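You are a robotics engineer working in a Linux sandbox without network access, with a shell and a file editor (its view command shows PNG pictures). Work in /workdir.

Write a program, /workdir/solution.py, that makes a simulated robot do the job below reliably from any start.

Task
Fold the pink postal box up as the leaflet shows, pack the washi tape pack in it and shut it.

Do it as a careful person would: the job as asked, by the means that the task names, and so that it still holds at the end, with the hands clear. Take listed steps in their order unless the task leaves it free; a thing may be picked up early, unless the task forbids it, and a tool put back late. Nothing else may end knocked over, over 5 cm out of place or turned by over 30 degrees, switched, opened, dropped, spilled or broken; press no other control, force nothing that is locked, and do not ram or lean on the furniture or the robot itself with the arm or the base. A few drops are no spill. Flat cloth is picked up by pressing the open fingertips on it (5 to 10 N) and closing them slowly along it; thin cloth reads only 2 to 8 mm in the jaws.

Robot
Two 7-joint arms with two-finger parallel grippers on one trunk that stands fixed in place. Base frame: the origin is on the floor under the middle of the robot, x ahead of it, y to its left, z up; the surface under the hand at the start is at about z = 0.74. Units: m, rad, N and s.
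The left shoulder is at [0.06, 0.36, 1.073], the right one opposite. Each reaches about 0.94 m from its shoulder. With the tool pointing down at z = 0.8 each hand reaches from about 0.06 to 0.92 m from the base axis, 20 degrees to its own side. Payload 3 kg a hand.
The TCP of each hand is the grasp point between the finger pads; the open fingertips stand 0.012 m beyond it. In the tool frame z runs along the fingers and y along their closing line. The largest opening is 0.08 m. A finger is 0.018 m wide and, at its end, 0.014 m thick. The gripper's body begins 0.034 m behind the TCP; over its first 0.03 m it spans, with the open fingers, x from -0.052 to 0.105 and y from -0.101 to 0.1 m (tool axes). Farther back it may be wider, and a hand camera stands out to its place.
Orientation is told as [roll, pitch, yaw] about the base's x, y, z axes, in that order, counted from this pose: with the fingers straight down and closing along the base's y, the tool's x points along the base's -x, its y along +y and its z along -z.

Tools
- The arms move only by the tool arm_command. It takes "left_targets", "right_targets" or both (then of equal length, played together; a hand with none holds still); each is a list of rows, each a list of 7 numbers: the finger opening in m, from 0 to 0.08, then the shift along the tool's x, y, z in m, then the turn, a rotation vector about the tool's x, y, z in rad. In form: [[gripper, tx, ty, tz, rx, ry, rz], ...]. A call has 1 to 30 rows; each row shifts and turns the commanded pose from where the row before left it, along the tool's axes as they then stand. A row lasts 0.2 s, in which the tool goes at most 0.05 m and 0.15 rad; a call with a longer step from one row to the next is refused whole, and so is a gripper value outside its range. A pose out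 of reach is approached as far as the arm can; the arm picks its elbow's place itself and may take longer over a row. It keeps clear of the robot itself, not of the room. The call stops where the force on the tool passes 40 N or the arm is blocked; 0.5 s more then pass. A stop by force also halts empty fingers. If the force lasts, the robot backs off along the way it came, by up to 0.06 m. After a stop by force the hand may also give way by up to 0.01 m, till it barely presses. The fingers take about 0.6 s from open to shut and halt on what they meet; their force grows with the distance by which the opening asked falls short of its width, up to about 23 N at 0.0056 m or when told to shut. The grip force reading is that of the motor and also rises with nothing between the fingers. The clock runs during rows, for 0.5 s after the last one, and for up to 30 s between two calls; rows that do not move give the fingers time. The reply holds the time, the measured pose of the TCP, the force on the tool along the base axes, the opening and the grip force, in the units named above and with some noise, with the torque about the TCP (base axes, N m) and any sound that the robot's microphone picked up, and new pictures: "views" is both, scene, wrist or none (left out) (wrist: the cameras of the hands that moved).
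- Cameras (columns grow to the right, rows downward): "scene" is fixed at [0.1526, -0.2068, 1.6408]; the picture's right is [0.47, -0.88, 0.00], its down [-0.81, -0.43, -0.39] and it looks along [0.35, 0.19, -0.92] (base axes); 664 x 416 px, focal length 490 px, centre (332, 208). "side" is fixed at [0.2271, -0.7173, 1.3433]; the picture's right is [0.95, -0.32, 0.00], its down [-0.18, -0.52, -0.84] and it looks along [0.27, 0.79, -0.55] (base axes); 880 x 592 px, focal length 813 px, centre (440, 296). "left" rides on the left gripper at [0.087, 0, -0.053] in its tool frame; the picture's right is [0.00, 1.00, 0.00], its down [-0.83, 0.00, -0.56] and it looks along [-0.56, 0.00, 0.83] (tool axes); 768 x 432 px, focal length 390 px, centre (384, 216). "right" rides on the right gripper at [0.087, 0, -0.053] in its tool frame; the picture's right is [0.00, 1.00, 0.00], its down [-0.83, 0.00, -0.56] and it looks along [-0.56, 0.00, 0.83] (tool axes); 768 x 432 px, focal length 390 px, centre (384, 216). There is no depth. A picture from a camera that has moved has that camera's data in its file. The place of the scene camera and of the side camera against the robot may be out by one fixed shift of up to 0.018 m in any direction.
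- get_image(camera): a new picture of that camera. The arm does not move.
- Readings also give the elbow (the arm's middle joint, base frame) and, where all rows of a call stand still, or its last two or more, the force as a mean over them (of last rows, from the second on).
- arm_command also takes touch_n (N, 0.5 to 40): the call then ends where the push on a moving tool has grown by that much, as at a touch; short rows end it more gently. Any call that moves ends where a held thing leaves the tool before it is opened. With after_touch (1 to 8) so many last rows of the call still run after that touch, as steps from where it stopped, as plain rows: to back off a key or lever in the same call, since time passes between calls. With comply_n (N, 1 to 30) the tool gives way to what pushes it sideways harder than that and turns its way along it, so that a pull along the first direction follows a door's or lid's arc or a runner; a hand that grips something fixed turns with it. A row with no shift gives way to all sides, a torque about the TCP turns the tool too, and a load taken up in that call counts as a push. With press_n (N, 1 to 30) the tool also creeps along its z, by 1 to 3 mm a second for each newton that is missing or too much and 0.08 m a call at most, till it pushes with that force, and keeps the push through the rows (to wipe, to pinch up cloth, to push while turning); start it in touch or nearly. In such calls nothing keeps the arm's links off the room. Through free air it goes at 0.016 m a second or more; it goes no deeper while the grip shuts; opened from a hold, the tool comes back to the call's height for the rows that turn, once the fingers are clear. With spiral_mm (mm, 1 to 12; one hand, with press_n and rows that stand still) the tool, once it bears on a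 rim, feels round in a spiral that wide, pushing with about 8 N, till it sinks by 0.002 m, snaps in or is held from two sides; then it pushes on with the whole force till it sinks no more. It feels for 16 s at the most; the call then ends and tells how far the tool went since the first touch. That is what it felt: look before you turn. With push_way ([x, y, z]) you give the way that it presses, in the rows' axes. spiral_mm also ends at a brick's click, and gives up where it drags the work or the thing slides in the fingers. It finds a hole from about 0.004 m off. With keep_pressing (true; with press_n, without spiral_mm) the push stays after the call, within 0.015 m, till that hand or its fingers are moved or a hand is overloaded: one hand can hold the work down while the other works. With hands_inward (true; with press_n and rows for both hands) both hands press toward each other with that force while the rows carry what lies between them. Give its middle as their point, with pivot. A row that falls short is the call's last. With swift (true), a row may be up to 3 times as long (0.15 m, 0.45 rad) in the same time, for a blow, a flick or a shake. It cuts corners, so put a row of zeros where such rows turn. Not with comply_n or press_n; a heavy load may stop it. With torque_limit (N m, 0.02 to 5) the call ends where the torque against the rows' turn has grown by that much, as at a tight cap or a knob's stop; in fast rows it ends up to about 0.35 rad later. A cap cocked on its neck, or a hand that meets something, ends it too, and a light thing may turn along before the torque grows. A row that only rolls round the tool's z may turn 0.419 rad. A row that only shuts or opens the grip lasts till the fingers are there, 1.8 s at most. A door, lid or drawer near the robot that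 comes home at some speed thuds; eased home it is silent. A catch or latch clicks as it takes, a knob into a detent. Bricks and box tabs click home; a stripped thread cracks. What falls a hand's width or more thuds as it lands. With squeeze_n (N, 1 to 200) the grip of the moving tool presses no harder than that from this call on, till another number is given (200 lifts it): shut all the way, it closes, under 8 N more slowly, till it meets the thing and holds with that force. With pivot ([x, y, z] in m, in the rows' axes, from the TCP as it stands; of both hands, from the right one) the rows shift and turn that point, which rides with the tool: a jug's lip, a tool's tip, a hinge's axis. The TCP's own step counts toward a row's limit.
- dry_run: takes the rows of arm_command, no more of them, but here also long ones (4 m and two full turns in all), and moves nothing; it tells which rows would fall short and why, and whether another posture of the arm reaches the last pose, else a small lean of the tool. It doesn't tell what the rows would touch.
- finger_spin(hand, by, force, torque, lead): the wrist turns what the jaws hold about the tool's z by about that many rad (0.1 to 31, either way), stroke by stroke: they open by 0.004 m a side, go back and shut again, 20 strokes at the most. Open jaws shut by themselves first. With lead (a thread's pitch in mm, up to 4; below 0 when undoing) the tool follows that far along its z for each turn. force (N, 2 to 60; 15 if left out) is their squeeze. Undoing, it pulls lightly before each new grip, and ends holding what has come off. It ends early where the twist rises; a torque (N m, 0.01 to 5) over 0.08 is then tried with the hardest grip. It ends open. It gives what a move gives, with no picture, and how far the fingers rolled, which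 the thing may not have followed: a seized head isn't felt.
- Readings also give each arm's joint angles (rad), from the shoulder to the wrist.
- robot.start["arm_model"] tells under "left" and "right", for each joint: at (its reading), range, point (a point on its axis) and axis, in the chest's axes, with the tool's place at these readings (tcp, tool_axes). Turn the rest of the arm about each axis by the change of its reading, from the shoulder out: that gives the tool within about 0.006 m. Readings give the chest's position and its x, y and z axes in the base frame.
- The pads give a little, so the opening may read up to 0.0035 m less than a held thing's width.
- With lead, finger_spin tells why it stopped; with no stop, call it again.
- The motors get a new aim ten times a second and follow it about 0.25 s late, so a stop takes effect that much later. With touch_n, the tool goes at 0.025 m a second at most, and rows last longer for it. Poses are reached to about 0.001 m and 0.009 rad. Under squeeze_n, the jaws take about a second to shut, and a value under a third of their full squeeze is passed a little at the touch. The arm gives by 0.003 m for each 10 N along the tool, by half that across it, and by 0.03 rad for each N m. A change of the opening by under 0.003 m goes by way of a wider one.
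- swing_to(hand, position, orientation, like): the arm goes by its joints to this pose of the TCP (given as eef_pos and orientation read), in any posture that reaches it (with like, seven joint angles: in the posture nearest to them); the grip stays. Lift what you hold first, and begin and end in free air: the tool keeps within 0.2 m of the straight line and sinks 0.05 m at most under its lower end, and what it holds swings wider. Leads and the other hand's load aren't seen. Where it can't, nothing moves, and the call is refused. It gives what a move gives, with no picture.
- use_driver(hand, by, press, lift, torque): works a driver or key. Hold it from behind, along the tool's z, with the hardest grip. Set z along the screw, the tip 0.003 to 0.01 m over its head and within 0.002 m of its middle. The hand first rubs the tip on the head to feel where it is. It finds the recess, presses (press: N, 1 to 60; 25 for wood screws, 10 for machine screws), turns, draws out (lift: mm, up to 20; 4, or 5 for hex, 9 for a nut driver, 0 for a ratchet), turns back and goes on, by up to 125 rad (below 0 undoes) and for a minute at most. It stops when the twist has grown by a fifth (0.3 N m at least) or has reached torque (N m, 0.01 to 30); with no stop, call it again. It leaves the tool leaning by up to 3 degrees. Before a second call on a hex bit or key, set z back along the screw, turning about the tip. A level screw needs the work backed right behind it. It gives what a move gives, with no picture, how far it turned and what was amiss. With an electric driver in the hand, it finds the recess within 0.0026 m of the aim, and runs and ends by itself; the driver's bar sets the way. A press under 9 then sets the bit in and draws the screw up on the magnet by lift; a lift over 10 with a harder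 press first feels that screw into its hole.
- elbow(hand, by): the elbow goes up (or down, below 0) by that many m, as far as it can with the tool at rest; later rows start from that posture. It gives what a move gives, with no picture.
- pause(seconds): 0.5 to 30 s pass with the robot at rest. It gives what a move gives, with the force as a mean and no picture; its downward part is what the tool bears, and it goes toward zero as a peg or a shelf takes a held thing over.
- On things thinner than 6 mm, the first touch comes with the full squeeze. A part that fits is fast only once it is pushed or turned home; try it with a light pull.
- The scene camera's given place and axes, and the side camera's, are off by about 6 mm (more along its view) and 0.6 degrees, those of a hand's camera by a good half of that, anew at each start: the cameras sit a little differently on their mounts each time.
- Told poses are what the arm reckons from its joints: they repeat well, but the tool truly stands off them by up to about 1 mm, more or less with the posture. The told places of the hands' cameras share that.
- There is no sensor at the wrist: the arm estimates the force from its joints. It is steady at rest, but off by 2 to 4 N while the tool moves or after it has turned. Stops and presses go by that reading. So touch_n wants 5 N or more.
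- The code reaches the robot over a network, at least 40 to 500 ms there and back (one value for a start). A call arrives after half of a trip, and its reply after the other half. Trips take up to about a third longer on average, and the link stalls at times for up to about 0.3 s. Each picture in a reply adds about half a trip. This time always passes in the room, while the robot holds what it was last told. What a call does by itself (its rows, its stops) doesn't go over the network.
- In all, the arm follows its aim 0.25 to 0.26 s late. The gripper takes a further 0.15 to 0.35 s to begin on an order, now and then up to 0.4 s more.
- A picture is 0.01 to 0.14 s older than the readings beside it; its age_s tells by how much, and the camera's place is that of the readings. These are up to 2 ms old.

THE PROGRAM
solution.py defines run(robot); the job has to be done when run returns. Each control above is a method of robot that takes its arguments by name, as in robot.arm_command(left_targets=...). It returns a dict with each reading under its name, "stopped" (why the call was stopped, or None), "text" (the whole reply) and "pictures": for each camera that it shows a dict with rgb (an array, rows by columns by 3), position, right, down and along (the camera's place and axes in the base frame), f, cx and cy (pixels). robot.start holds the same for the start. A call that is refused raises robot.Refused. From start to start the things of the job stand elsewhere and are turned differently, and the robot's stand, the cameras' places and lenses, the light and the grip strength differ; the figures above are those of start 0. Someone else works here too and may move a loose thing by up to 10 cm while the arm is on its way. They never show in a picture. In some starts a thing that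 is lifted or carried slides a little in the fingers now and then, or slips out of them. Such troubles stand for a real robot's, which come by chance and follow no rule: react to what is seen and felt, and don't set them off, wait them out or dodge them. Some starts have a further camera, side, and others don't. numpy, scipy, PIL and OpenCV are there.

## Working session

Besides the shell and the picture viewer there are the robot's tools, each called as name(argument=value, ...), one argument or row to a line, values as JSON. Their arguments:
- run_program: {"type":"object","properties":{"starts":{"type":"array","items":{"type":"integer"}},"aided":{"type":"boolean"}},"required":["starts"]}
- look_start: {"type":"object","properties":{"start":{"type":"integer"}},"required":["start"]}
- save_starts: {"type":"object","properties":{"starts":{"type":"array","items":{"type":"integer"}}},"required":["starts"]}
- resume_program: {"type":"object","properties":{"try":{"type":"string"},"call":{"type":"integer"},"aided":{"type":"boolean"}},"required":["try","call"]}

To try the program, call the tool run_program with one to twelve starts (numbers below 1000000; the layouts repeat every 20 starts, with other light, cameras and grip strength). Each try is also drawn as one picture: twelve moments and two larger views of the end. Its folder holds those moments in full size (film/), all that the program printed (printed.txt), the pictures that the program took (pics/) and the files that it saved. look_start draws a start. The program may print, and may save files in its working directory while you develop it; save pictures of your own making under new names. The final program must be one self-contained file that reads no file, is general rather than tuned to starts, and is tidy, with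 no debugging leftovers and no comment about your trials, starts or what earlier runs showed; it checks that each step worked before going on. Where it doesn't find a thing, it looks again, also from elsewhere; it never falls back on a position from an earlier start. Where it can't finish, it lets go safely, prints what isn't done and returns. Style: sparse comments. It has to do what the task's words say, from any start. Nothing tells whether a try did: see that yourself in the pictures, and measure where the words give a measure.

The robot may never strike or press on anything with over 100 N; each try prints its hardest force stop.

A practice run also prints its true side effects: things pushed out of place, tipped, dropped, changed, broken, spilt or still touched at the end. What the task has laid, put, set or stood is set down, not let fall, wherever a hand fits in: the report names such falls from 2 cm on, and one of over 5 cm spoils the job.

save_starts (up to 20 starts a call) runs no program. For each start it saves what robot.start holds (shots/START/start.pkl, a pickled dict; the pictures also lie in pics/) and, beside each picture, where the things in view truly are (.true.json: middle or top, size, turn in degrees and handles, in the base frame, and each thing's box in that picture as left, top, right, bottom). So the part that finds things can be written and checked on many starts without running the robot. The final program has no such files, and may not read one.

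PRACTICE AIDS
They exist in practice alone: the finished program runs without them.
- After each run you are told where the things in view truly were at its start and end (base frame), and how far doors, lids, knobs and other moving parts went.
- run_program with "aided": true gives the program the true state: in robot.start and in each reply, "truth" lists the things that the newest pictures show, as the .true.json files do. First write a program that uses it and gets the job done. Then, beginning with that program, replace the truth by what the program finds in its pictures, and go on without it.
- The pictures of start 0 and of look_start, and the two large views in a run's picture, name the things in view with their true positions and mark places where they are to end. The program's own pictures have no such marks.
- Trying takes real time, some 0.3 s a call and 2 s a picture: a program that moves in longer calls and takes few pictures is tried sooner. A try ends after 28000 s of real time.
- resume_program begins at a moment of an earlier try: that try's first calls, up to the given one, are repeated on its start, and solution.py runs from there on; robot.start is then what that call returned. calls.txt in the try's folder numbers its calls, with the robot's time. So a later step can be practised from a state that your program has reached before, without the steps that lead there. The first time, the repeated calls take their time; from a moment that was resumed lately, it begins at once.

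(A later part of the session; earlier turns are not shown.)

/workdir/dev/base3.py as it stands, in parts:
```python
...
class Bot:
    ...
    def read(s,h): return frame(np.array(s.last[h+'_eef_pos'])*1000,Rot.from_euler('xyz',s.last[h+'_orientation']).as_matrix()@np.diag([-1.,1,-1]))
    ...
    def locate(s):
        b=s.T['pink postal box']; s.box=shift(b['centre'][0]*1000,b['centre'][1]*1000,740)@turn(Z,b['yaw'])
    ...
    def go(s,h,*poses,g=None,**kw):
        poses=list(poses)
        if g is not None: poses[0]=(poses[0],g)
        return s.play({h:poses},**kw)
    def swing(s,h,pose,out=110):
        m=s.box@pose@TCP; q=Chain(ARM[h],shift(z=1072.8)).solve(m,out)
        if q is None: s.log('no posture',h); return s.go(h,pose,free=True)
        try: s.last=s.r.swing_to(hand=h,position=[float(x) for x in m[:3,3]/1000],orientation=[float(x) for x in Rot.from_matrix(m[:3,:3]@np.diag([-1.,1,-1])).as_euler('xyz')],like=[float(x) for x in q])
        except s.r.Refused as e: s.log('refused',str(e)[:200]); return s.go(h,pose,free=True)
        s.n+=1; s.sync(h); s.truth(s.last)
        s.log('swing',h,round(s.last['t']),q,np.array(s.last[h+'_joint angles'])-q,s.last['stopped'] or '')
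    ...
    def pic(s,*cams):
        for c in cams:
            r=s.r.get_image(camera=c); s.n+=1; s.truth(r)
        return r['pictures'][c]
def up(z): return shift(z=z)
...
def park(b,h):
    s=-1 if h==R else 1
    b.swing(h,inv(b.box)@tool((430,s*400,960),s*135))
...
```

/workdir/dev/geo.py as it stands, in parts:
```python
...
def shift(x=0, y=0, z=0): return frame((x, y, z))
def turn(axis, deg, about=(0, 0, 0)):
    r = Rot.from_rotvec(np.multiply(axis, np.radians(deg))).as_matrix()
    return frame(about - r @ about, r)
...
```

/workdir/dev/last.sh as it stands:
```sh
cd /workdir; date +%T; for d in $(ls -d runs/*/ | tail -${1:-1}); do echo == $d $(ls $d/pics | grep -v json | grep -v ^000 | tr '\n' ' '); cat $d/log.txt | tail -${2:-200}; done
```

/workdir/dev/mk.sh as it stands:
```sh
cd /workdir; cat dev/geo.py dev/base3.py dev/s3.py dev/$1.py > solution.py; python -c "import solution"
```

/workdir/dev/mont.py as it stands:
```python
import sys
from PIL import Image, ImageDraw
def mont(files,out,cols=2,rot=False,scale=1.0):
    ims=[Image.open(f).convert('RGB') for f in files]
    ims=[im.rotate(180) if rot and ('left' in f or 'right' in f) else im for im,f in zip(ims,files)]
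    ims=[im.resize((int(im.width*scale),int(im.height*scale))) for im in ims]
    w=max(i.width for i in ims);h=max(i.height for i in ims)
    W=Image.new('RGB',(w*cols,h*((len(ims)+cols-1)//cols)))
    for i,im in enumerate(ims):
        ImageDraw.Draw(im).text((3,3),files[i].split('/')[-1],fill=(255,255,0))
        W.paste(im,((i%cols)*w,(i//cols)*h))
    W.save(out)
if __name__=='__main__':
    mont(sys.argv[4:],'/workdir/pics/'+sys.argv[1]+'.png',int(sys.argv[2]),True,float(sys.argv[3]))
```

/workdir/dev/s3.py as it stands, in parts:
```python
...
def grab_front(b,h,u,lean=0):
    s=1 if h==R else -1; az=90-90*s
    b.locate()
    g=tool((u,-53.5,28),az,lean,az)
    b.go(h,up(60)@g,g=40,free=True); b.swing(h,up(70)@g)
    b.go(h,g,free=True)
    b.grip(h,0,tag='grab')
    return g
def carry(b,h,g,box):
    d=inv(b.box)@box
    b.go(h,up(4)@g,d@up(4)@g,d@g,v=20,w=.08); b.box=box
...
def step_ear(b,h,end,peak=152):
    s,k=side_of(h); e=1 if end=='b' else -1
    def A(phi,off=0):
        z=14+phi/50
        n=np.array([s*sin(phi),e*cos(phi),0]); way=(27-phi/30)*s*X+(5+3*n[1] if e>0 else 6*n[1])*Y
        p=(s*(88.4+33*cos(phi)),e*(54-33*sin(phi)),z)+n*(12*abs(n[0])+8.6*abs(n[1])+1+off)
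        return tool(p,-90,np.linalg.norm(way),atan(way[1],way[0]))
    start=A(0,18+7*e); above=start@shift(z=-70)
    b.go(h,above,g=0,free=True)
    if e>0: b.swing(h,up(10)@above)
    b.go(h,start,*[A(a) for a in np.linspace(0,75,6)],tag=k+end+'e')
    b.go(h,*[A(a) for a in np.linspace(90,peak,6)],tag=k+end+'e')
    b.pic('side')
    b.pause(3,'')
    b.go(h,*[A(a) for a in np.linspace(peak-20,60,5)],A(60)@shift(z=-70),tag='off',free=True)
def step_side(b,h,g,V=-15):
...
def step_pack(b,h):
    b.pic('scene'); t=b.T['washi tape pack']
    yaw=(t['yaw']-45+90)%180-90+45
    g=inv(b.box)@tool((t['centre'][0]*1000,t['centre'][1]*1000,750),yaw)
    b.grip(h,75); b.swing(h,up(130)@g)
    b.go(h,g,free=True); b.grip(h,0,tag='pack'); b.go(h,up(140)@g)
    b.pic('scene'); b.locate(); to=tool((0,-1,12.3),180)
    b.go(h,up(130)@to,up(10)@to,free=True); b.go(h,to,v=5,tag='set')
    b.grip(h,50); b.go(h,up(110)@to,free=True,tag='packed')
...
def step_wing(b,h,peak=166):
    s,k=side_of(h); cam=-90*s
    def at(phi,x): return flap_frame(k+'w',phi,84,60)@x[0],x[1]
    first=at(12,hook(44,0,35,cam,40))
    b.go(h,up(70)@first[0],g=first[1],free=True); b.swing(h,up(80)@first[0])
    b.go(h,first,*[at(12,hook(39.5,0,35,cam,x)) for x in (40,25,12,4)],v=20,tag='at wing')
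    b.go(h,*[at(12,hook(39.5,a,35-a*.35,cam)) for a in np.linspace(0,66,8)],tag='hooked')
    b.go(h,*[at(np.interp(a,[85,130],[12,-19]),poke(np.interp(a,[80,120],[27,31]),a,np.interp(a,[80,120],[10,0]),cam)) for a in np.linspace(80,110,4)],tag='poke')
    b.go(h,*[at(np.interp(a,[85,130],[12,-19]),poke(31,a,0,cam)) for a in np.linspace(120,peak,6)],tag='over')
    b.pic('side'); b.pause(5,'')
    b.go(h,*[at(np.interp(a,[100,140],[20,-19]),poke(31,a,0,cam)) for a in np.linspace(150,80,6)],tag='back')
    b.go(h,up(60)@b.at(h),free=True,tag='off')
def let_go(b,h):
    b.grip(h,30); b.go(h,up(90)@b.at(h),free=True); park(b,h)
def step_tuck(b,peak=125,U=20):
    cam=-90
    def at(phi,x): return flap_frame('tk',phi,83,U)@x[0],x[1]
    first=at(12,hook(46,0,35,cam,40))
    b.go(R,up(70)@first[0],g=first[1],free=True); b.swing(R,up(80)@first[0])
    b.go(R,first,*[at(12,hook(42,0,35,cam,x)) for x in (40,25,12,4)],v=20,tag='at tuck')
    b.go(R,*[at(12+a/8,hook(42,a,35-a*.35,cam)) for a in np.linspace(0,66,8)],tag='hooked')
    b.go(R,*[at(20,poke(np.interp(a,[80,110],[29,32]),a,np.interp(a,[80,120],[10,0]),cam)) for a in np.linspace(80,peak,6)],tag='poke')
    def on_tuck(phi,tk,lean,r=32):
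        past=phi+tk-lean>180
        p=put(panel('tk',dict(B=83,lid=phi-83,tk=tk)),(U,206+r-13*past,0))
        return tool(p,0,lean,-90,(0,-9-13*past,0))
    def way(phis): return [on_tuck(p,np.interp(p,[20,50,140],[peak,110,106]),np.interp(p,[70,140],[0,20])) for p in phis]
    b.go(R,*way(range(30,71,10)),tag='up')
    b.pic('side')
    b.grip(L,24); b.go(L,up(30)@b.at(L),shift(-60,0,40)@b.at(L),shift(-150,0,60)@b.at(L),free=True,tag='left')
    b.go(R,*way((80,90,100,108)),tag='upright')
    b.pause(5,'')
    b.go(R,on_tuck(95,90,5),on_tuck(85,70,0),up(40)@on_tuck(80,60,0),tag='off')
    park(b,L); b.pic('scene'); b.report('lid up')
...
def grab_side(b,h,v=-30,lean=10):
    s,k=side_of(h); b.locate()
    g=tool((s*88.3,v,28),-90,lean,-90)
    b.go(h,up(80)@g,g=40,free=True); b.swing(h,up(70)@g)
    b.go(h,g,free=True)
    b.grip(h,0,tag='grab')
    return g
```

```bash
cd /workdir && cat dev/sim.py dev/t1.py && ls runs | tail -5 && tail -8 runs/037_start16/calls.txt && cat runs/037_start16/log.txt | tail -20
```

```text
"""Rough offline stand-in for the robot: floating hands, elasto-plastic card, kinematic arms."""
import mujoco, sys
sys.path.insert(0,'/workdir/dev')
from geo import *
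from scipy.spatial import ConvexHull
def cube(x,y,z): return [(a,b,c) for a in x for b in y for c in z]
def cyl(r,z0,z1): return [(r*cos(a),r*sin(a),z) for a in range(0,360,30) for z in (z0,z1)]
HAND={'body':cube((-22,22),(-100,100),(-46,))+cube((-31,31),(-102,102),(-60,-105)),
      'blk':cube((-52,-25),(-22,22),(-58,-95)),'cam':cube((70,105),(-18,18),(-48,-80)),
      'strut':cube((80,92),(-7,7),(-70,))+cube((25,40),(-7,7),(-118,)),'l7':cyl(46,-105,-200)}
FING=cube((-8.6,8.6),(0,13),(0,))+cube((-10.5,10.5),(0,26.4),(-42,-52))
def seg(a,b,c,d):
    t=np.linspace(0,1,12)[:,None]; return np.linalg.norm((a+(b-a)*t)[:,None]-(c+(d-c)*t)[None],axis=2).min()
class Arm:
    def __init__(s,m):
        s.q0=np.array(m['at']); s.q=s.q0.copy(); s.lim=np.array(m['range']); o=np.array([0,0,1072.8])
        s.pt=np.array(m['point'])*1000+o; s.ax=np.array(m['axis']); s.ax/=np.linalg.norm(s.ax,axis=1)[:,None]
        s.T0=frame(np.array(m['tcp'])*1000+o,Rot.from_matrix(np.array(m['tool_axes']).T).as_matrix())
    def fk(s,q):
        Rs=Rot.from_rotvec(s.ax*(q-s.q0)[:,None]).as_matrix(); T=np.eye(4); P=[]; A=[]
        for i in range(7):
            P.append(put(T,s.pt[i])); A.append(T[:3,:3]@s.ax[i]); T=T@frame(s.pt[i]-Rs[i]@s.pt[i],Rs[i])
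        return T@s.T0,np.array(P),np.array(A)
    def ik(s,goal):
        for it in range(25):
            T,P,A=s.fk(s.q); e=np.r_[(goal[:3,3]-T[:3,3])/1000,Rot.from_matrix(goal[:3,:3]@T[:3,:3].T).as_rotvec()*.3]
            if np.abs(e).max()<2e-4: break
            J=np.r_[np.cross(A,T[:3,3]-P).T/1000,A.T*.3]
            dq=J.T@np.linalg.solve(J@J.T+1e-4*np.eye(6),e)
            blocked=((s.q+dq<s.lim[:,0])|(s.q+dq>s.lim[:,1]))
            if blocked.any() and it%2: J[:,blocked]=0; dq=J.T@np.linalg.solve(J@J.T+1e-4*np.eye(6),e)
            s.q=np.clip(s.q+np.clip(dq,-.2,.2),*s.lim.T)
        return np.linalg.norm(e)*1000
    def caps(s):
        T,P,A=s.fk(s.q); z=T[:3,2]
        return [(P[0]-Z*330,P[0],75),(P[0],P[2],65),(P[2],P[3],65),(P[3],P[4],60),(P[4],P[6]-107*z,55),(P[6]-150*z,P[6]-20*z,48),(P[4]-np.sign(P[0,1])*A[5]*75,P[4]-np.sign(P[0,1])*A[5]*65+(P[3]-P[4])*.35,50)]
class Refused(Exception): pass
class Sim:
    Refused=Refused
    def __init__(s,box=(360,-100,-90),ang={},pack=(578,98,55,10),start=16,k=100,mu=.5,hands=None,latched=(),leaf=660):
        st=pickle.load(open(f'/workdir/shots/{start}/start.pkl','rb'))
        s.arm={h:Arm(st['arm_model'][h]) for h in (L,R)}; s.meshes={}
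        def geom(name,pts,extra=''):
            s.meshes[name]=np.array(pts,float); return f'<geom name="{name}" type="mesh" mesh="{name}" {extra}/>'
        f=lambda v:' '.join(f'{x:.6g}' for x in np.ravel(v))
        s.len={}
        def body(n):
            par,at,ax,pts=PANELS[n]; pts=np.array(pts)
            area=abs(np.sum(pts[:,0]*np.roll(pts[:,1],1)-pts[:,1]*np.roll(pts[:,0],1)))/2
            o=f'<body name="{n}">'
            if par is None: o+='<freejoint/>'
            else:
                l=np.ptp(pts[:,0 if ax[0] else 1])/177; s.len[n]=l
                o+=f'<joint name="{n}" pos="{f(np.array(at)/1000)}" axis="{f(ax)}" stiffness="{k/13*l*.0573}" frictionloss="{k*l*.00007}" damping="{l*.004}" armature="2e-5" solimpfriction=".999 .999 .001" solreffriction=".004 1"/>'
            o+=geom(n,[(a,b,z) for a,b in pts for z in (.1,1.9)],f'mass="{max(area*5.3e-7,.0005)}" contype="1" conaffinity="15"')
            return o+''.join(body(c) for c in PANELS if PANELS[c][0]==n)+'</body>'
        w=body('base')+'<body name="pack"><freejoint/>'+geom('pack',cube((-62,62),(-22,22),(-10,10)),'mass=".04" contype="1" conaffinity="15"')+'</body>'
        eq=act=''
        for h,ct in ((L,2),(R,4)):
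            c=f'contype="{ct}" conaffinity="{15-ct}"'
            w+=f'<body name="{h}" gravcomp="1"><freejoint/><inertial pos="0 0 0" mass="4" diaginertia=".05 .05 .05"/>'+''.join(geom(h[0].upper()+n,p,c) for n,p in HAND.items())
            for sg,n in ((1,'p'),(-1,'m')):
                w+=f'<body name="{h}{n}" gravcomp="1"><joint name="{h}{n}" type="slide" axis="0 {sg} 0" range="0 .04" damping="300" armature="1"/>'+geom(h[0].upper()+'f'+n,np.array(FING)*(1,sg,1),c+' mass=".02" friction=".9"')+'</body>'
                act+=f'<position joint="{h}{n}" kp="8200" forcerange="-23 23"/>'
            w+='</body>'; eq+=f'<joint joint1="{h}p" joint2="{h}m" solref=".004 1" solimp=".99 .99 .001"/>'
        for q in 'lr': eq+=''.join(f'<joint name="{q}{n}" joint1="{q}{n}" polycoef="1.5708 0 0 0 0" solref=".01 1" solimp=".999 .999 .001" active="false"/>' for n in 'OTI')
        xml=f'''<mujoco><option timestep=".001" cone="elliptic" impratio="10" integrator="implicitfast"><flag multiccd="enable"/></option>
<default><geom friction="{mu}" solref=".004 1" solimp=".99 .999 .0005"/></default>
<asset>{''.join(f'<mesh name="{n}" vertex="{f(p/1000)}"/>' for n,p in s.meshes.items())}</asset>
<worldbody><geom name="table" type="plane" size="2 2 .1" pos="0 0 .74" contype="8" conaffinity="7"/>{w}</worldbody><equality>{eq}</equality><actuator>{act}</actuator></mujoco>'''
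        s.m=m=mujoco.MjModel.from_xml_string(xml); s.d=d=mujoco.MjData(m)
        s.names=list(s.len); s.adr=np.array([m.joint(n).qposadr[0] for n in s.names])
        s.jid=[m.joint(n).id for n in s.names]; s.My=k*np.array([s.len[n] for n in s.names]); s.peak=np.array([13+abs(np.ravel(ang.get(n,0))[-1])/.6 for n in s.names])
        s.place('base',shift(box[0],box[1],740)@turn(Z,box[2])); s.place('pack',shift(pack[0],pack[1],740+pack[3])@turn(Z,pack[2]))
        for n,a in ang.items():
            a=a if isinstance(a,tuple) else (a,a*.95); i=m.joint(n).qposadr[0]; d.qpos[i]=np.radians(a[0]); m.qpos_spring[i]=np.radians(a[1])
        for q,sg in (('l',-1),('r',1)):
            i=m.equality(q+'O').id; d.eq_active[i:i+3]=q in latched
        s.aim={}; s.g={}; s.keep={}; s.sq={L:23,R:23}; s.leaf=leaf
        for h in (L,R):
            a=s.arm[h]; T=a.T0
            if hands and h in hands:
                D=inv(T)@hands[h]@shift(z=-TIP); r=Rot.from_matrix(D[:3,:3]).as_rotvec()
                for t in np.linspace(0,1,20): a.ik(T@frame(D[:3,3]*t,Rot.from_rotvec(r*t).as_matrix()))
                T=T@D
            s.aim[h]=T; s.g[h]=.08; s.place(h,T@shift(z=TIP)); d.joint(h+'p').qpos=d.joint(h+'m').qpos=.04
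        s.bid={h:m.body(h).id for h in (L,R)}; s.dof={h:m.body(h).dofadr[0] for h in (L,R)}
        s.gname=[m.geom(i).name for i in range(m.ngeom)]; s.shots=[]
        mujoco.mj_forward(m,d); s.notes={}; s.run(s.aim,.2); s.start=s.reply()
    def place(s,n,T):
        a=s.m.jnt_qposadr[s.m.body(n).jntadr[0]]; s.d.qpos[a:a+7]=[*T[:3,3]/1000,*np.roll(Rot.from_matrix(T[:3,:3]).as_quat(),1)]
    def pose(s,n): b=s.d.body(n); return frame(b.xpos*1000,b.xmat.reshape(3,3))
    def run(s,to,dt):
        m,d=s.m,s.d; N=int(dt/.005); tr={}; ts=np.arange(1,N+1)/N; e=np.zeros(3); f6=np.zeros(6)
        for h in (L,R):
            a=s.aim[h]; b=to.get(h,a); r=Rot.from_matrix(a[:3,:3])*Rot.from_rotvec(Rot.from_matrix(a[:3,:3].T@b[:3,:3]).as_rotvec()*ts[:,None])
            p=(a[:3,3]+(b[:3,3]-a[:3,3])*ts[:,None]+r.apply([0,0,TIP]))/1000
            tr[h]=(p,np.roll(r.as_quat(),1,axis=1),(p[-1]-p[0])/dt*N/(N-1),Rot.from_matrix(a[:3,:3].T@b[:3,:3]).as_rotvec()/dt)
        d.ctrl[:]=np.repeat([s.g[h]/2 if s.g[h]>0 else -.003 for h in (L,R)],2)
        m.actuator_forcerange[:,0]=np.repeat([-min(23,s.sq[h]) for h in (L,R)],2)
        for i in range(N):
            for h,(p,q,v,w) in tr.items():
                b=s.bid[h]; k=s.dof[h]; mujoco.mju_subQuat(e,q[i],d.xquat[b])
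                d.qfrc_applied[k:k+3]=4500*(p[i]-d.xpos[b])+250*(v-d.qvel[k:k+3])
                d.qfrc_applied[k+3:k+6]=60*e+3*(w-d.qvel[k+3:k+6])
            mujoco.mj_step(m,d,5)
            if i%4: continue
            th=np.degrees(d.qpos[s.adr]); t0=np.degrees(m.qpos_spring[s.adr])
            s.peak=np.maximum(s.peak,abs(th)); gap=13+.43*(s.peak-13); m.jnt_stiffness[s.jid]=s.My/gap*.0573
            rev=np.minimum(gap,36); t0=np.clip(t0+(th-t0)*.02/90,th-np.where(t0>=0,gap,rev),th+np.where(t0<=0,gap,rev)); m.qpos_spring[s.adr]=np.radians(t0)
            for q,sg in (('l',-1),('r',1)):
                j=m.equality(q+'O').id
                if not d.eq_active[j] and th[s.names.index(q+'O')]>80 and np.linalg.norm(put(s.pose(q+'I'),(sg*190.8,0,1))-put(s.pose('base'),(sg*85.9,0,2)))<2.5 and th[s.names.index(q+'T')]>84: d.eq_active[j:j+3]=1; s.notes['sound click '+q]=0
            s.F={L:np.zeros(3),R:np.zeros(3)}
            for j in range(d.ncon):
                c=d.contact[j]; a,b=s.gname[c.geom1],s.gname[c.geom2]
                for x,y,sg in ((a,b,-1),(b,a,1)):
                    if x[0] in 'LR':
                        mujoco.mj_contactForce(m,d,j,f6); s.F[L if x[0]=='L' else R]+=sg*c.frame.reshape(3,3).T@f6[:3]
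                        key=(x[:2] if x[1]=='f' else x.upper())+':'+y; s.notes[key]=max(s.notes.get(key,0),f6[0])
        s.aim.update(to)
    def reply(s,stopped=None):
        r={'t':s.d.time,'stopped':stopped,'pictures':{c:None for c in ('scene','side',L,R)}}
        for h in (L,R):
            T=s.pose(h)@shift(z=-TIP); r[h+'_eef_pos']=T[:3,3]/1000; r[h+'_orientation']=Rot.from_matrix(T[:3,:3]@np.diag([-1.,1,-1])).as_euler('xyz')
            r[h+'_force']=s.F[h]; r[h+'_grip_width']=2*s.d.joint(h+'p').qpos[0]; r[h+'_finger_force']=-s.d.actuator_force[0 if h==L else 2]; r[h+'_joint angles']=s.arm[h].q
        tr=[]
        for n,name,z in (('base','pink postal box',1),('pack','washi tape pack',0)):
            T=s.pose(n); tr.append({'name':name,'centre':put(T,(0,0,z))/1000,'yaw':atan(T[1,0],T[0,0]),'tilt':round(np.degrees(np.arccos(min(1,T[2,2]))))})
        r['truth']=tr; r['angles']=dict(zip(s.names,np.degrees(s.d.qpos[s.adr])))
        r['text']='t:'+(f'\n{stopped}' if stopped else '')+''.join('\n'+k for k in s.notes if 'sound' in k)
        r['notes']={k:v for k,v in s.notes.items() if 'sound' not in k}; s.notes={}
        return r
    def arm_command(s,left_targets=None,right_targets=None,press_n=None,push_way=None,squeeze_n=None,touch_n=None,**kw):
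        W={h:x for h,x in ((L,left_targets),(R,right_targets)) if x}
        for h in W:
            if squeeze_n: s.sq[h]=squeeze_n
        for rows in zip(*W.values()):
            to={}; dt=.2
            for h,row in zip(W,rows):
                to[h]=s.aim[h]@frame(np.array(row[1:4])*1000,Rot.from_rotvec(row[4:]).as_matrix())
                if row[0]!=s.g[h] and np.abs(row[1:]).max()<1e-6: dt=.8
                s.g[h]=row[0]
                if press_n:
                    way=s.aim[h][:3,:3]@(push_way or Z); to[h]=frame(way*np.clip((press_n+s.F[h]@way)/5,-2,2))@to[h]
                e=s.arm[h].ik(to[h]); a=s.arm[h]; mg=np.minimum(a.q-a.lim[:,0],a.lim[:,1]-a.q)
                if e>1: s.notes[h[0].upper()+'REACH']=max(e,s.notes.get(h[0].upper()+'REACH',0))
                if mg.min()<.1: s.notes[f'{h[0].upper()}JOINT{mg.argmin()+1}']=mg.min()
            A,B=s.arm[L].caps(),s.arm[R].caps(); gap=min(seg(a[0],a[1],b[0],b[1])-a[2]-b[2] for a in A[2:] for b in B[2:])
            if gap<25: s.notes['ARMGAP']=min(gap,s.notes.get('ARMGAP',99))
            s.run(to,dt)
            for h in (L,R):
                if np.linalg.norm(s.F[h])>40 or (touch_n and h in W and np.linalg.norm(s.F[h])>touch_n):
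                    s.aim={k:s.pose(k)@shift(z=-TIP) for k in (L,R)}; s.run({},.3)
                    return s.reply(f'stopped {h}: '+('touch' if touch_n else 'force limit'))
        if press_n and not kw.get('keep_pressing'):
            for h in W: s.aim[h]=s.pose(h)@shift(z=-TIP)
        s.run({},.3); return s.reply()
    def swing_to(s,hand,position,orientation,like):
        T=frame(np.array(position)*1000,Rot.from_euler('xyz',orientation).as_matrix()@np.diag([-1.,1,-1])); s.arm[hand].q=np.array(like)
        s.run({hand:T},1.5); s.run({},.3); return s.reply()
    def pause(s,seconds):
        s.run({},.3); th=s.d.qpos[s.adr]; s.m.qpos_spring[s.adr]+=(th-s.m.qpos_spring[s.adr])*seconds/90; s.d.time+=seconds; return s.reply()
    def get_image(s,camera):
        if camera=='side': s.shots.append(s.draw())
        return s.reply()
    def draw(s,size=300):
        c=put(s.pose('base'),(0,40,60)); out=[]
        for az,el in ((-80,12),(-160,35)):
            al=-np.array([cos(az)*cos(el),sin(az)*cos(el),sin(el)]); rt=np.cross(al,Z); rt/=np.linalg.norm(rt); M=np.array([rt,np.cross(al,rt),al])
            im=np.full((size,size*4//3,3),235,np.uint8); zb=np.full(im.shape[:2],1e9); yy,xx=np.mgrid[:size,:size*4//3]
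            for n,p in s.meshes.items():
                P=(put(s.pose(s.m.body(s.m.geom(n).bodyid[0]).name),p)-c)@M.T*size/330+(size*2/3,size/2,0); H=ConvexHull(P)
                col=np.array((90,140,230) if n[0]=='L' else (90,200,120) if n[0]=='R' else (200,200,60) if n=='pack' else (245,140,150))
                for t,e in zip(H.simplices,H.equations):
                    if e[2]>-1e-3: continue
                    mk=cv2.fillConvexPoly(np.zeros(zb.shape,np.uint8),np.int32(P[t,:2]*16),1,shift=4)>0
                    z=np.clip(-(e[0]*xx+e[1]*yy+e[3])/e[2],P[t,2].min(),P[t,2].max()); mk&=z<zb; zb[mk]=z[mk]
                    im[mk]=col*(.6+.4*(e[:3]@M@[-.3,-.5,.8]))
            out.append(im)
        return np.vstack(out)
    def save(s,name='s'):
        if s.shots: cv2.imwrite(f'/workdir/pics/{name}.png',np.hstack(s.shots[-5:])[...,::-1])
import os,sys,time; sys.path[:0]=['/workdir','/workdir/dev']; os.makedirs('/tmp/w',exist_ok=True); os.chdir('/tmp/w')
from sim import *
import solution
s=Sim(**eval("dict("+sys.argv[1]+")"))
t=time.time(); solution.run(s); s.save(); print(open('log.txt').read(),time.time()-t)
033_start16
034_start16
035_start16
036_start16
037_start16
84 176.2 s arm_command
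85 177.0 s arm_command
86 177.1 s get_image
87 178.4 s arm_command
88 180.4 s arm_command
89 181.8 s arm_command
90 181.9 s get_image
91 182.1 s get_image
[1:169] s r[80 -15 19] e[0 0 0] F[-0 1 1] g36.0 |box[0 0 1] 0/0 F=90 B=80 lfe=-5 lbe=-11 rfe=89 rbe=89 rO=88 rT=65 rI=80 lid=-67 rw=-8
[2:171] STOP closing r[88 -16 12] e[0 0 0] F[-0 1 -0] g8.0 |box[0 0 1] 0/0 rO=90 rI=114 !!stopped in row 6 (right hand): the held thing left the tool; the commanded pose is now the measured one
[3:172] closing r[88 -15 12] e[-0.3 -0.1 0.1] F[-1 -0 0] g7.7 |box[0 0 1] 0/0
[4:173] dn r[88 -15 6] e[0.1 -0 0.3] F[-1 -0 3] g7.5 |box[0 0 1] 0/0 B=82 rT=62 rI=116
[5:174] dn r[88 -15 6] e[-0 0.3 4 ] F[-2 -3 10] g7.5 |box[0 0 1] 0/0 rT=64 rI=114
[6:175] dn r[88 -15 6] e[-0.2 0.4 5.5] F[-1 -4 12] g7.5 |box[0 0 1] 0/0 rT=71 rI=108
[7:175] dn r[88 -14 5] e[-0.2 0.5 7 ] F[-0 -5 19] g7.7 |box[0 0 1] 0/0 rT=78 rI=101
[8:176] dn r[88 -14 4] e[-0.1 0.8 8.4] F[0 -3 20] g7.8 |box[0 0 1] 0/0 B=83 rT=85 rI=94
[9:177] dn r[88 -14 4] e[-0.2 1 10.1] F[1 -6 26] g7.8 |box[0 0 1] 0/0 rT=88 rI=91 !!heard: click, click
[11:178] sq r[89 -14 4] e[0.5 1.3 10 ] F[0 -7 25] g6.1 |box[0 0 1] 0/0
[12:180] open r[89 -14 4] e[0.3 1.2 10.3] F[0 1 1] g20.1 |box[0 0 1] 0/0
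[13:182] off r[88 -16 84] e[-0.1 -0.3 -0.1] F[-0 0 0] g20.1 |box[-0 -1 1] 0/0
[15:182] |box[0 0 1] 0/0
```

```bash
cd /workdir && cat > dev/e38.py <<'E'
def job(b):
    b.pic('scene'); b.locate()
    park(b,R)
    let_go(b,L)
    b.pic('scene')
    g=grab_front(b,R,55,22)
    carry(b,R,g,shift(410,-80,740)@turn(Z,-90))
    step_ear(b,L,'b'); step_ear(b,L,'f')
    step_side(b,L,g)
    park(b,L); let_go(b,R)
    step_pack(b,L)
    g=grab_front(b,L,-55,22)
    carry(b,L,g,shift(400,-70,740)@turn(Z,-75))
    step_wing(b,R)
    b.pic('side')
E
sh dev/mk.sh e38
```

```text
(no output)
```

resume_program(
  try="037_start16",
  call=89,
  aided=true,
)

```text
start 16: the program ran to its end; ended at 200 s after 11 calls; force stops 1, the hardest at 40 N; side effects: post box right roll is still touched; picture: runs/038_start16/film.png
truly, at the start (base frame, m): pink postal box middle [0.359, -0.101, 0.741], turned -94.0 degrees; washi tape pack middle [0.578, 0.098, 0.75], turned 55.0 degrees; pink postal box inside top [0.363, -0.101, 0.742], turned -94.0 degrees; pink postal box right back ear middle [0.427, -0.218, 0.741], turned to 0.0 degrees (shut 90.0, open 0.0); pink postal box right lid wing middle [0.507, -0.212, 0.741], turned to 0.0 degrees (shut 90.0, open 0.0); leaflet middle [0.784, -0.115, 0.873], turned -90.0 degrees; pink postal box right inner wall middle [0.347, -0.267, 0.741], turned to 0.0 degrees (shut 90.0, open 0.0); pink postal box right wall top middle [0.349, -0.242, 0.741], turned to 0.0 degrees (shut 90.0, open 0.0); letter peg middle [0.475, -0.5, 0.767], turned -90.0 degrees; pink postal box left lid wing middle [0.522, -0.013, 0.741], turned to 0.0 degrees (shut 90.0, open 0.0); pink postal box right outer wall middle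 [0.351, -0.215, 0.741], turned to 0.0 degrees (shut 90.0, open 0.0); letter peg middle [0.42, -0.5, 0.767], turned -90.0 degrees; letter peg middle [0.53, -0.5, 0.767], turned -90.0 degrees; letter rack middle [0.475, -0.5, 0.75], turned -90.0 degrees; pink postal box lid middle [0.513, -0.112, 0.741], turned to -0.0 degrees (shut 90.0, open 0.0); pink postal box back wall middle [0.437, -0.106, 0.741], turned to -0.0 degrees (shut 90.0, open 0.0)
truly, at the end (base frame, m): pink postal box middle [0.415, -0.036, 0.741], turned -76.0 degrees; washi tape pack middle [0.578, 0.098, 0.75], turned 55.0 degrees; pink postal box inside top [0.419, -0.036, 0.742], turned -76.0 degrees; pink postal box right front ear middle [0.406, -0.13, 0.763], turned to 89.5 degrees (shut 90.0, open 0.0); pink postal box right wall top middle [0.435, -0.123, 0.789], turned to 88.3 degrees (shut 90.0, open 0.0); pink postal box right outer wall middle [0.436, -0.125, 0.765], turned to 89.4 degrees (shut 90.0, open 0.0); pink postal box right inner wall middle [0.435, -0.12, 0.766], turned to 90.9 degrees (shut 90.0, open 0.0); pink postal box right back ear middle [0.467, -0.115, 0.766], turned to 89.4 degrees (shut 90.0, open 0.0); pink postal box front wall middle [0.363, -0.049, 0.765], turned to 89.9 degrees (shut 90.0, open 0.0); pink postal box back wall middle [0.469, -0.023, 0.765], turned to 84.1 degrees (shut 90.0, open 0.0); pink postal box right lid wing middle [0.546, -0.108, 0.804], turned to -7.7 degrees (shut 90.0, open 0.0); pink postal box lid middle [0.52, -0.011, 0.805], turned to -65.8 degrees (shut 90.0, open 0.0); pink postal box left front ear middle [0.334, 0.059, 0.764], turned to -5.2 degrees (shut 90.0, open 0.0); pink postal box left outer wall middle [0.388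, 0.075, 0.742], turned to -0.0 degrees (shut 90.0, open 0.0); pink postal box left back ear middle [0.447, 0.085, 0.764], turned to -11.1 degrees (shut 90.0, open 0.0); pink postal box tuck flap middle [0.588, 0.005, 0.828], turned to -0.0 degrees (shut 90.0, open 0.0)
truly, parts that move: pink postal box right back ear turns from 90 (shut) to 0 (open) degrees: 0 at the start, 0 to 90.1 on the way, 89.4 at the end; pink postal box right lid wing turns from 90 (shut) to 0 (open) degrees: 0 at the start, -7.7 to 0 on the way, -7.7 at the end; pink postal box right inner wall turns from 90 (shut) to 0 (open) degrees: 0 at the start, 0 to 116.5 on the way, 90.9 at the end; pink postal box right wall top turns from 90 (shut) to 0 (open) degrees: 0 at the start, 0 to 89.7 on the way, 88.3 at the end; pink postal box left lid wing turns from 90 (shut) to 0 (open) degrees: 0 at the start, 0 to 0 on the way, 0 at the end; pink postal box right outer wall turns from 90 (shut) to 0 (open) degrees: 0 at the start, 0 to 90.1 on the way, 89.4 at the end; pink postal box lid turns from 90 (shut) to 0 (open) degrees: -0 at the start, -67.4 to -0 on the way, -65.8 at the end; pink postal box back wall turns from 90 (shut) to 0 (open) degrees: -0 at the start, -0 to 84.1 on the way, 84.1 at the end
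```

```bash
cd /workdir && sh dev/last.sh | grep -v ^swing | cut -c1-250
```

```text
01:46:18
== runs/038_start16/ 117_scene.png 122_scene.png 126_side.png 128_scene.png
[9:200] STOP r[55 -52 50] e[0 0 0] F[1 -0 3] g39.9 |box[-33 8 1] -8/0 F=90 B=84 lfe=-5 lbe=-11 rfe=90 rbe=89 rO=89 rT=88 rI=91 lid=-66 rw=-8 !!stopped in row 2 (right hand): the force on the tool passed its limit at 40 N (the readings are from after 
```

```bash
cd /workdir && cat runs/038_start16/log.txt | cut -c1-400; python dev/mont.py m 2 0.8 runs/038_start16/pics/122_scene.png runs/038_start16/pics/128_scene.png; tail -12 runs/038_start16/calls.txt
```

```text
swing right 184 [ 0.6 -0.5 -0.8  2.7 -0.5  0.8 -0.5] [-0.  0.  0.  0.  0. -0. -0.] 
swing left 190 [ 0.6 -0.5 -0.8  2.7 -0.5  0.8 -0.5] [-0.  0.  0.  0.  0. -0. -0.] 
swing right 199 [-1.   0.4  1.4  2.8  0.1  0.3 -1.7] [ 0.  0. -0. -0. -0. -0.  0.] 
[9:200] STOP r[55 -52 50] e[0 0 0] F[1 -0 3] g39.9 |box[-33 8 1] -8/0 F=90 B=84 lfe=-5 lbe=-11 rfe=90 rbe=89 rO=89 rT=88 rI=91 lid=-66 rw=-8 !!stopped in row 2 (right hand): the force on the tool passed its limit at 40 N (the readings are from after the stop); the commande
89 181.8 s arm_command
90 181.9 s get_image
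91 184.4 s swing_to
92 185.6 s arm_command
93 186.8 s arm_command
94 189.8 s swing_to
95 189.9 s get_image
96 192.7 s arm_command
97 198.7 s swing_to
98 199.9 s arm_command
99 199.9 s get_image
100 200.1 s get_image
```

View /workdir/runs/038_start16/pics/126_side.png

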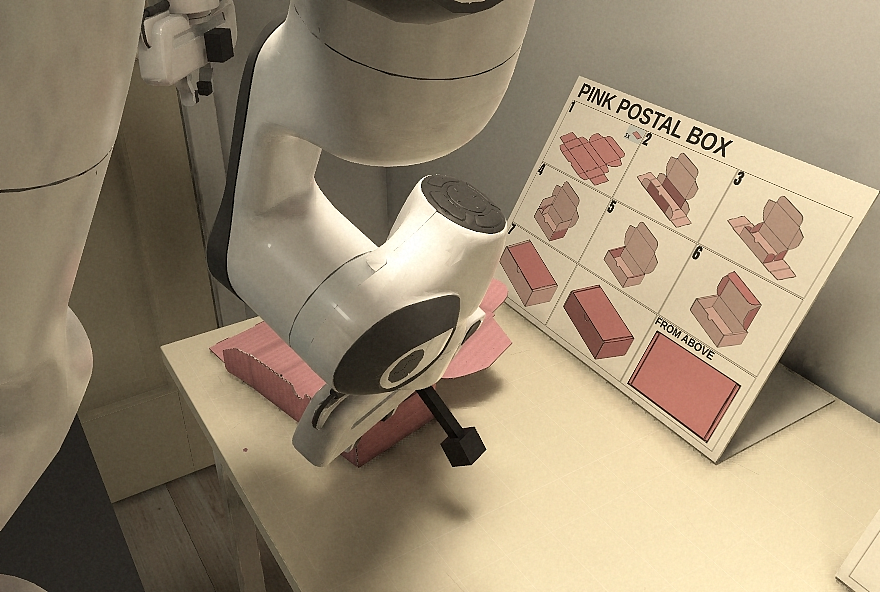

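```bash
cd /workdir && python - <<'E'
import re
s=open('dev/s3.py').read()
s=s.replace("b.go(h,up(60)@g,g=40,free=True); b.swing(h,up(70)@g)\n    b.go(h,g,free=True)","b.swing(h,up(130)@g)\n    b.go(h,up(60)@g,g,g=40,free=True)")
s=s.replace("b.go(h,up(80)@g,g=40,free=True); b.swing(h,up(70)@g)\n    b.go(h,g,free=True)","b.swing(h,up(180)@g)\n    b.go(h,up(60)@g,g,g=40,free=True)")
s=s.replace("""    b.go(h,above,g=0,free=True)
    if e>0: b.swing(h,up(10)@above)
""","""    if e>0: b.swing(h,up(90)@above)
    b.go(h,above,g=0,free=True)
""")
s=s.replace("b.go(h,up(70)@first[0],g=first[1],free=True); b.swing(h,up(80)@first[0])","b.swing(h,up(110)@first[0]); b.go(h,up(70)@first[0],g=first[1],free=True)")
s=s.replace("b.go(R,up(70)@first[0],g=first[1],free=True); b.swing(R,up(80)@first[0])","b.swing(R,up(110)@first[0]); b.go(R,up(70)@first[0],g=first[1],free=True)")
open('dev/s3.py','w').write(s)
E
sh dev/mk.sh e38
```

```text
(no output)
```

resume_program(
  try="037_start16",
  call=89,
  aided=true,
)

```text
start 16: the program ran to its end; ended at 308 s after 67 calls; force stops 0; side effects: post box front is still touched; picture: runs/039_start16/film.png
truly, at the start (base frame, m): pink postal box middle [0.359, -0.101, 0.741], turned -94.0 degrees; washi tape pack middle [0.578, 0.098, 0.75], turned 55.0 degrees; pink postal box inside top [0.363, -0.101, 0.742], turned -94.0 degrees; pink postal box right back ear middle [0.427, -0.218, 0.741], turned to 0.0 degrees (shut 90.0, open 0.0); pink postal box right lid wing middle [0.507, -0.212, 0.741], turned to 0.0 degrees (shut 90.0, open 0.0); leaflet middle [0.784, -0.115, 0.873], turned -90.0 degrees; pink postal box right inner wall middle [0.347, -0.267, 0.741], turned to 0.0 degrees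 (shut 90.0, open 0.0); pink postal box right wall top middle [0.349, -0.242, 0.741], turned to 0.0 degrees (shut 90.0, open 0.0); letter peg middle [0.475, -0.5, 0.767], turned -90.0 degrees; pink postal box left lid wing middle [0.522, -0.013, 0.741], turned to 0.0 degrees (shut 90.0, open 0.0); pink postal box right outer wall middle [0.351, -0.215, 0.741], turned to 0.0 degrees (shut 90.0, open 0.0); letter peg middle [0.42, -0.5, 0.767], turned -90.0 degrees; letter peg middle [0.53, -0.5, 0.767], turned -90.0 degrees; letter rack middle [0.475, -0.5, 0.75], turned -90.0 degrees; pink postal box lid middle [0.513, -0.112, 0.741], turned to -0.0 degrees (shut 90.0, open 0.0); pink postal box back wall middle [0.437, -0.106, 0.741], turned to -0.0 degrees (shut 90.0, open 0.0)
truly, at the end (base frame, m): pink postal box middle [0.4, -0.071, 0.741], turned -75.0 degrees; washi tape pack middle [0.399, -0.072, 0.752], turned 104.0 degrees; pink postal box inside top [0.404, -0.07, 0.742], turned -75.0 degrees; pink postal box left front ear middle [0.348, 0.007, 0.764], turned to 89.5 degrees (shut 90.0, open 0.0); pink postal box left inner wall middle [0.378, 0.012, 0.766], turned to 87.2 degrees (shut 90.0, open 0.0); pink postal box left wall top middle [0.377, 0.015, 0.789], turned to 91.9 degrees (shut 90.0, open 0.0); pink postal box front wall middle [0.348, -0.085, 0.765], turned to 89.7 degrees (shut 90.0, open 0.0); pink postal box left outer wall middle [0.377, 0.017, 0.765], turned to 89.4 degrees (shut 90.0, open 0.0); pink postal box right lid wing middle [0.516, -0.123, 0.824], turned to 97.5 degrees (shut 90.0, open 0.0); pink postal box back wall middle [0.451, -0.058, 0.765], turned to 90.4 degrees (shut 90.0, open 0.0); pink postal box lid middle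 [0.499, -0.045, 0.807], turned to -70.3 degrees (shut 90.0, open 0.0); pink postal box tuck flap middle [0.566, -0.027, 0.832], turned to -0.0 degrees (shut 90.0, open 0.0); pink postal box right wall top middle [0.423, -0.157, 0.789], turned to 88.1 degrees (shut 90.0, open 0.0); pink postal box right inner wall middle [0.422, -0.154, 0.766], turned to 91.0 degrees (shut 90.0, open 0.0); pink postal box right outer wall middle [0.423, -0.159, 0.765], turned to 89.4 degrees (shut 90.0, open 0.0); pink postal box right back ear middle [0.452, -0.149, 0.763], turned to 89.5 degrees (shut 90.0, open 0.0)
truly, parts that move: pink postal box right back ear turns from 90 (shut) to 0 (open) degrees: 0 at the start, 0 to 89.5 on the way, 89.5 at the end; pink postal box right lid wing turns from 90 (shut) to 0 (open) degrees: 0 at the start, -7.7 to 166.4 on the way, 97.5 at the end; pink postal box right inner wall turns from 90 (shut) to 0 (open) degrees: 0 at the start, 0 to 91 on the way, 91 at the end; pink postal box right wall top turns from 90 (shut) to 0 (open) degrees: 0 at the start, 0 to 88.2 on the way, 88.1 at the end; pink postal box left lid wing turns from 90 (shut) to 0 (open) degrees: 0 at the start, -1.5 to 0 on the way, -1.5 at the end; pink postal box right outer wall turns from 90 (shut) to 0 (open) degrees: 0 at the start, 0 to 89.4 on the way, 89.4 at the end; pink postal box lid turns from 90 (shut) to 0 (open) degrees: -0 at the start, -108.1 to -0 on the way, -70.3 at the end; pink postal box back wall turns from 90 (shut) to 0 (open) degrees: -0 at the start, -0 to 91.6 on the way, 90.4 at the end
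```

```bash
cd /workdir && sh dev/last.sh | cut -c1-250
```

```text
01:50:08
== runs/039_start16/ 118_scene.png 123_scene.png 133_side.png 140_side.png 163_scene.png 169_scene.png 186_side.png 191_side.png
swing right 184 [ 0.6 -0.5 -0.8  2.7 -0.5  0.8 -0.5] [-0.  0.  0.  0.  0. -0. -0.] 
swing left 190 [ 0.6 -0.5 -0.8  2.7 -0.5  0.8 -0.5] [-0.  0.  0.  0.  0. -0. -0.] 
swing right 195 [-1.5  0.4  1.9  2.8  0.1  0.5 -1.6] [ 0.   0.  -0.1 -0.  -0.1  0.   0.1] 
[9:198] grab r[55 -53 28] e[0.1 0.1 -0 ] F[2 2 -1] g1.9 |box[0 0 1] 0/0 F=90 B=84 lfe=-5 lbe=-11 rfe=90 rbe=89 rO=89 rT=88 rI=91 lid=-67 rw=-8
swing left 204 [-0.7  0.4  1.2  2.4  0.2  0.6  0.3] [ 0. -0. -0. -0.  0.  0. -0.] 
[13:208] lbe l[-112 26 16] e[-0.7 -0.2 0.3] F[0 1 -0] g0.0 |box[0 0 1] -0/0 B=92 lbe=73
[14:210] lbe l[-66 25 16] e[-0.3 -0.6 -0.7] F[-2 -3 -1] g0.0 |box[0 0 1] -0/0 lbe=153 lw=-2
[17:216] off l[-147 41 78] e[0.4 -0 -0.1] F[1 -1 -2] g0.0 |box[0 -1 1] -0/0 lbe=88
[19:219] lfe l[-112 -26 15] e[-0.6 -0.2 -0.8] F[-0 -2 -1] g0.0 |box[0 -1 1] -0/0 lfe=74
[20:221] lfe l[-66 -26 17] e[-0.3 -0.2 -0 ] F[-2 1 -2] g0.0 |box[0 -1 1] -0/0 lfe=152
[23:227] off l[-149 -36 78] e[-0.5 0.3 -0.4] F[1 -1 -1] g0.0 |box[0 -1 1] -0/0 lfe=86
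[24:228] rolled r[60 -54 46] e[-0.1 -0 -0.7] F[0 1 -2] g1.9 l[-226 -15 63] e[-0.3 0.1 0 ] F[1 -1 -2] g0.0 |box[2 -1 27] -0/8
[26:232] down r[55 -53 28] e[0.2 0.2 0.4] F[2 1 -2] g1.9 l[-176 -15 19] e[-0.5 -0.1 -0.3] F[-0 -0 -2] g0.0 |box[0 -1 2] -0/0 lO=22 lT=13 lI=12
[27:234] half l[-121 -15 58] e[-0.3 0.1 -0 ] F[-0 -1 -0] g0.0 |box[0 0 1] -0/0 lfe=89 lO=72 lT=5 lI=4
[28:236] raised l[-104 -15 78] e[-0.5 -0.1 0.2] F[-0 -0 -3] g0.0 |box[0 -1 2] -0/0 lO=88
[29:238] bent l[-66 -15 66] e[-0.4 -0.1 0.1] F[-2 -0 1] g0.0 |box[0 -1 1] -0/0 lbe=90 lO=90 lT=52 lI=12
[30:239] opened l[-80 -15 57] e[0 -0.1 0.1] F[1 -3 2] g35.9 |box[0 -1 1] -0/0 lO=85 lT=69
[31:242] straddle l[-80 -15 12] e[0.4 0 0 ] F[2 -1 0] g35.9 |box[0 -1 1] -0/0 lO=89 lT=100 lI=48
[32:244] STOP closing l[-88 -15 11] e[0 0 0] F[0 -0 -3] g9.4 |box[0 0 2] -0/0 lT=86 lI=93 !!stopped in row 6 (left hand): the held thing left the tool; the commanded pose is now the measured one
[33:244] closing l[-88 -15 7] e[0 0.2 0.6] F[1 0 -2] g9.4 |box[0 0 1] -0/0
[34:247] press l[-86 -14 4] e[0 0 0] F[-6 -7 28] g9.5 |box[0 0 1] -0/0 lfe=90 lO=90 lT=92 lI=87 !!heard: click, click
[36:250] off l[-90 -15 77] e[-0 -0 -0] F[0 0 -3] g20.4 |box[0 0 1] -0/0
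swing left 253 [ 0.6 -0.5 -0.8  2.7 -0.5  0.8 -0.5] [-0.  0.  0.  0.  0. -0. -0.] 
swing right 261 [ 0.6 -0.5 -0.8  2.7 -0.5  0.8 -0.5] [-0.  0.  0.  0.  0. -0. -0.] 
swing left 266 [-0.4  0.5  0.9  2.1 -0.6  0.8 -1.3] [-0.  0.  0. -0. -0.  0.  0.] 
[45:269] pack l[-178 168 10] e[0.2 0.1 0 ] F[-0 -1 -1] g43.2 |box[0 0 1] -0/0 lid=-69
[49:275] set l[-0 0 13] e[-0 1 0.3] F[0 -2 -0] g43.2 |box[0 1 2] -0/1 lid=-78
[51:277] packed l[-0 -0 122] e[-0.3 0.6 -0.5] F[-1 -1 -2] g50.2 |box[0 1 1] -0/0 lid=-70
swing left 279 [-0.6  0.3  1.4  2.6 -0.3  0.2 -0.6] [-0.  0. -0.  0. -0. -0.  0.] 
[54:282] grab l[-55 -54 28] e[-0.4 -0.1 -0.5] F[1 -2 0] g1.9 |box[0 -1 1] -0/0
swing right 288 [-0.9  0.5  1.2  2.4  0.5  0.4 -0.5] [ 0. -0. -0. -0.  0.  0. -0.] 
[58:292] at wing r[104 118 55] e[-0.1 -0.3 -0.1] F[2 1 -1] g29.1 |box[1 -0 1] 0/0 lid=-79 rw=-6
[59:294] STOP hooked r[93 113 82] e[0 0 0] F[2 -0 -1] g5.4 |box[-0 -0 1] 0/0 lid=-81 rw=66 !!stopped in row 8 (right hand): the held thing left the tool; the commanded pose is now the measured one
[60:296] hooked r[94 112 82] e[0.5 -0.3 -0.4] F[-0 -0 -1] g5.3 |box[1 -0 1] 0/0 lid=-79
[61:297] poke r[65 120 72] e[1.2 -0.6 0.4] F[2 -0 1] g18.4 |box[0 1 1] 1/0 lid=-89 rw=107
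[62:299] over r[44 118 37] e[0.3 0.3 0.1] F[0 0 2] g18.4 |box[-0 -0 1] 0/0 lid=-108 rw=166
[65:307] back r[80 104 97] e[-0.1 -0.8 -0.3] F[0 1 -0] g18.2 |box[1 -0 1] 0/0 lid=-70 rw=98
[66:308] off r[81 104 158] e[0.3 -0.1 -0 ] F[0 -0 -1] g18.2 |box[1 -0 1] 0/0
```

```bash
cd /workdir && cat > dev/e41.py <<'E'
def job(b):
    b.pic('scene'); b.locate()
    park(b,R)
    let_go(b,L)
    b.pic('scene')
    g=grab_front(b,R,55,22)
    carry(b,R,g,shift(400,-70,740)@turn(Z,-100))
    step_wing(b,L)
    park(b,L); let_go(b,R); b.pic('scene')
    g=grab_side(b,L)
    carry(b,L,g,shift(380,-70,740)@turn(Z,-85))
    step_tuck(b)
    b.pic('side')
E
sh dev/mk.sh e41; tail -2 runs/039_start16/calls.txt; python dev/t1.py "k=140,$(cat dev/boxed.txt),rw=(96,96))" | grep -v ^swing | cut -c1-250
```

```text
155 308.0 s arm_command
156 308.2 s get_image
[9:10] grab r[55 -54 28] e[-0 -0 0.2] F[-0 -0 1] g1.7 |box[1 -0 1] 0/0 F=90 B=84 lfe=90 lbe=89 rfe=90 rbe=89 lO=90 lT=90 lI=90 rO=90 rT=90 rI=90 lid=-61 rw=96 {}
[13:18] at wing l[-104 118 56] e[0 -0 0] F[-0 -0 0] g28.6 |box[1 -0 1] 0/0 B=79 lid=-64 {Lf:lw=1}
[14:20] hooked l[-94 113 82] e[-0.4 0.1 0 ] F[-1 1 0] g5.6 |box[2 0 1] -0/0 lid=-67 lw=62 {Lf:lw=9}
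[15:22] poke l[-65 121 72] e[-0.6 0.1 0.2] F[-3 0 1] g18.3 |box[2 0 1] -1/0 lid=-81 lw=103 {Lf:lw=4}
[16:23] over l[-44 118 38] e[-0.3 0.3 0.5] F[-1 1 2] g18.2 |box[2 -0 1] -0/0 lid=-98 lw=165 {Lf:lw=4}
[19:30] back l[-80 105 98] e[0 0 -0] F[0 0 0] g18.0 |box[1 0 1] -0/0 lid=-66 lw=98 {Lf:lw=3}
[20:31] off l[-80 105 158] e[0 0 -0] F[0 0 0] g18.0 |box[1 0 1] -0/0 {}
[28:41] grab l[-88 -30 28] e[0 -0 -0] F[0 0 -0] g6.4 |box[0 1 1] -0/0 F=88 {}
[32:48] at tuck r[20 186 70] e[0 -0 0] F[0 0 0] g28.6 |box[0 1 1] -0/0 {LJOINT7=0 Rf:tk=0}
[33:51] hooked r[20 161 112] e[-0 -0 0.2] F[0 -0 1] g6.9 |box[0 1 1] -0/0 B=85 lid=-62 tk=60 {Rf:tk=7}
[34:52] poke r[20 124 101] e[0.1 1 0.7] F[0 4 3] g18.6 |box[0 0 1] -0/0 B=91 lid=-69 tk=116 {Rf:tk=6}
[35:54] up r[20 54 149] e[-0.2 0.3 1 ] F[-3 1 5] g18.5 |box[0 1 1] -0/0 lid=-19 tk=107 {Rf:tk=5}
[38:57] left l[-238 -30 88] e[0 -0 -0] F[0 0 0] g24.0 |box[0 0 1] -0/0 {LJOINT7=0 Rf:tk=3 Lf:lI=0 ARMGAP=24 LJOINT4=0}
[39:58] upright r[20 -11 134] e[-0.3 -0.3 0.8] F[-2 -1 4] g17.9 |box[1 12 1] -1/0 B=87 lid=30 tk=86 {Rf:tk=10}
[41:64] off r[20 45 213] e[0 0 -0] F[0 0 0] g18.0 |box[1 17 1] -1/0 B=90 lid=0 tk=67 {Rf:tk=4}
[43:66] lid up |box[1 17 1] -1/0
 13.873036623001099
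```

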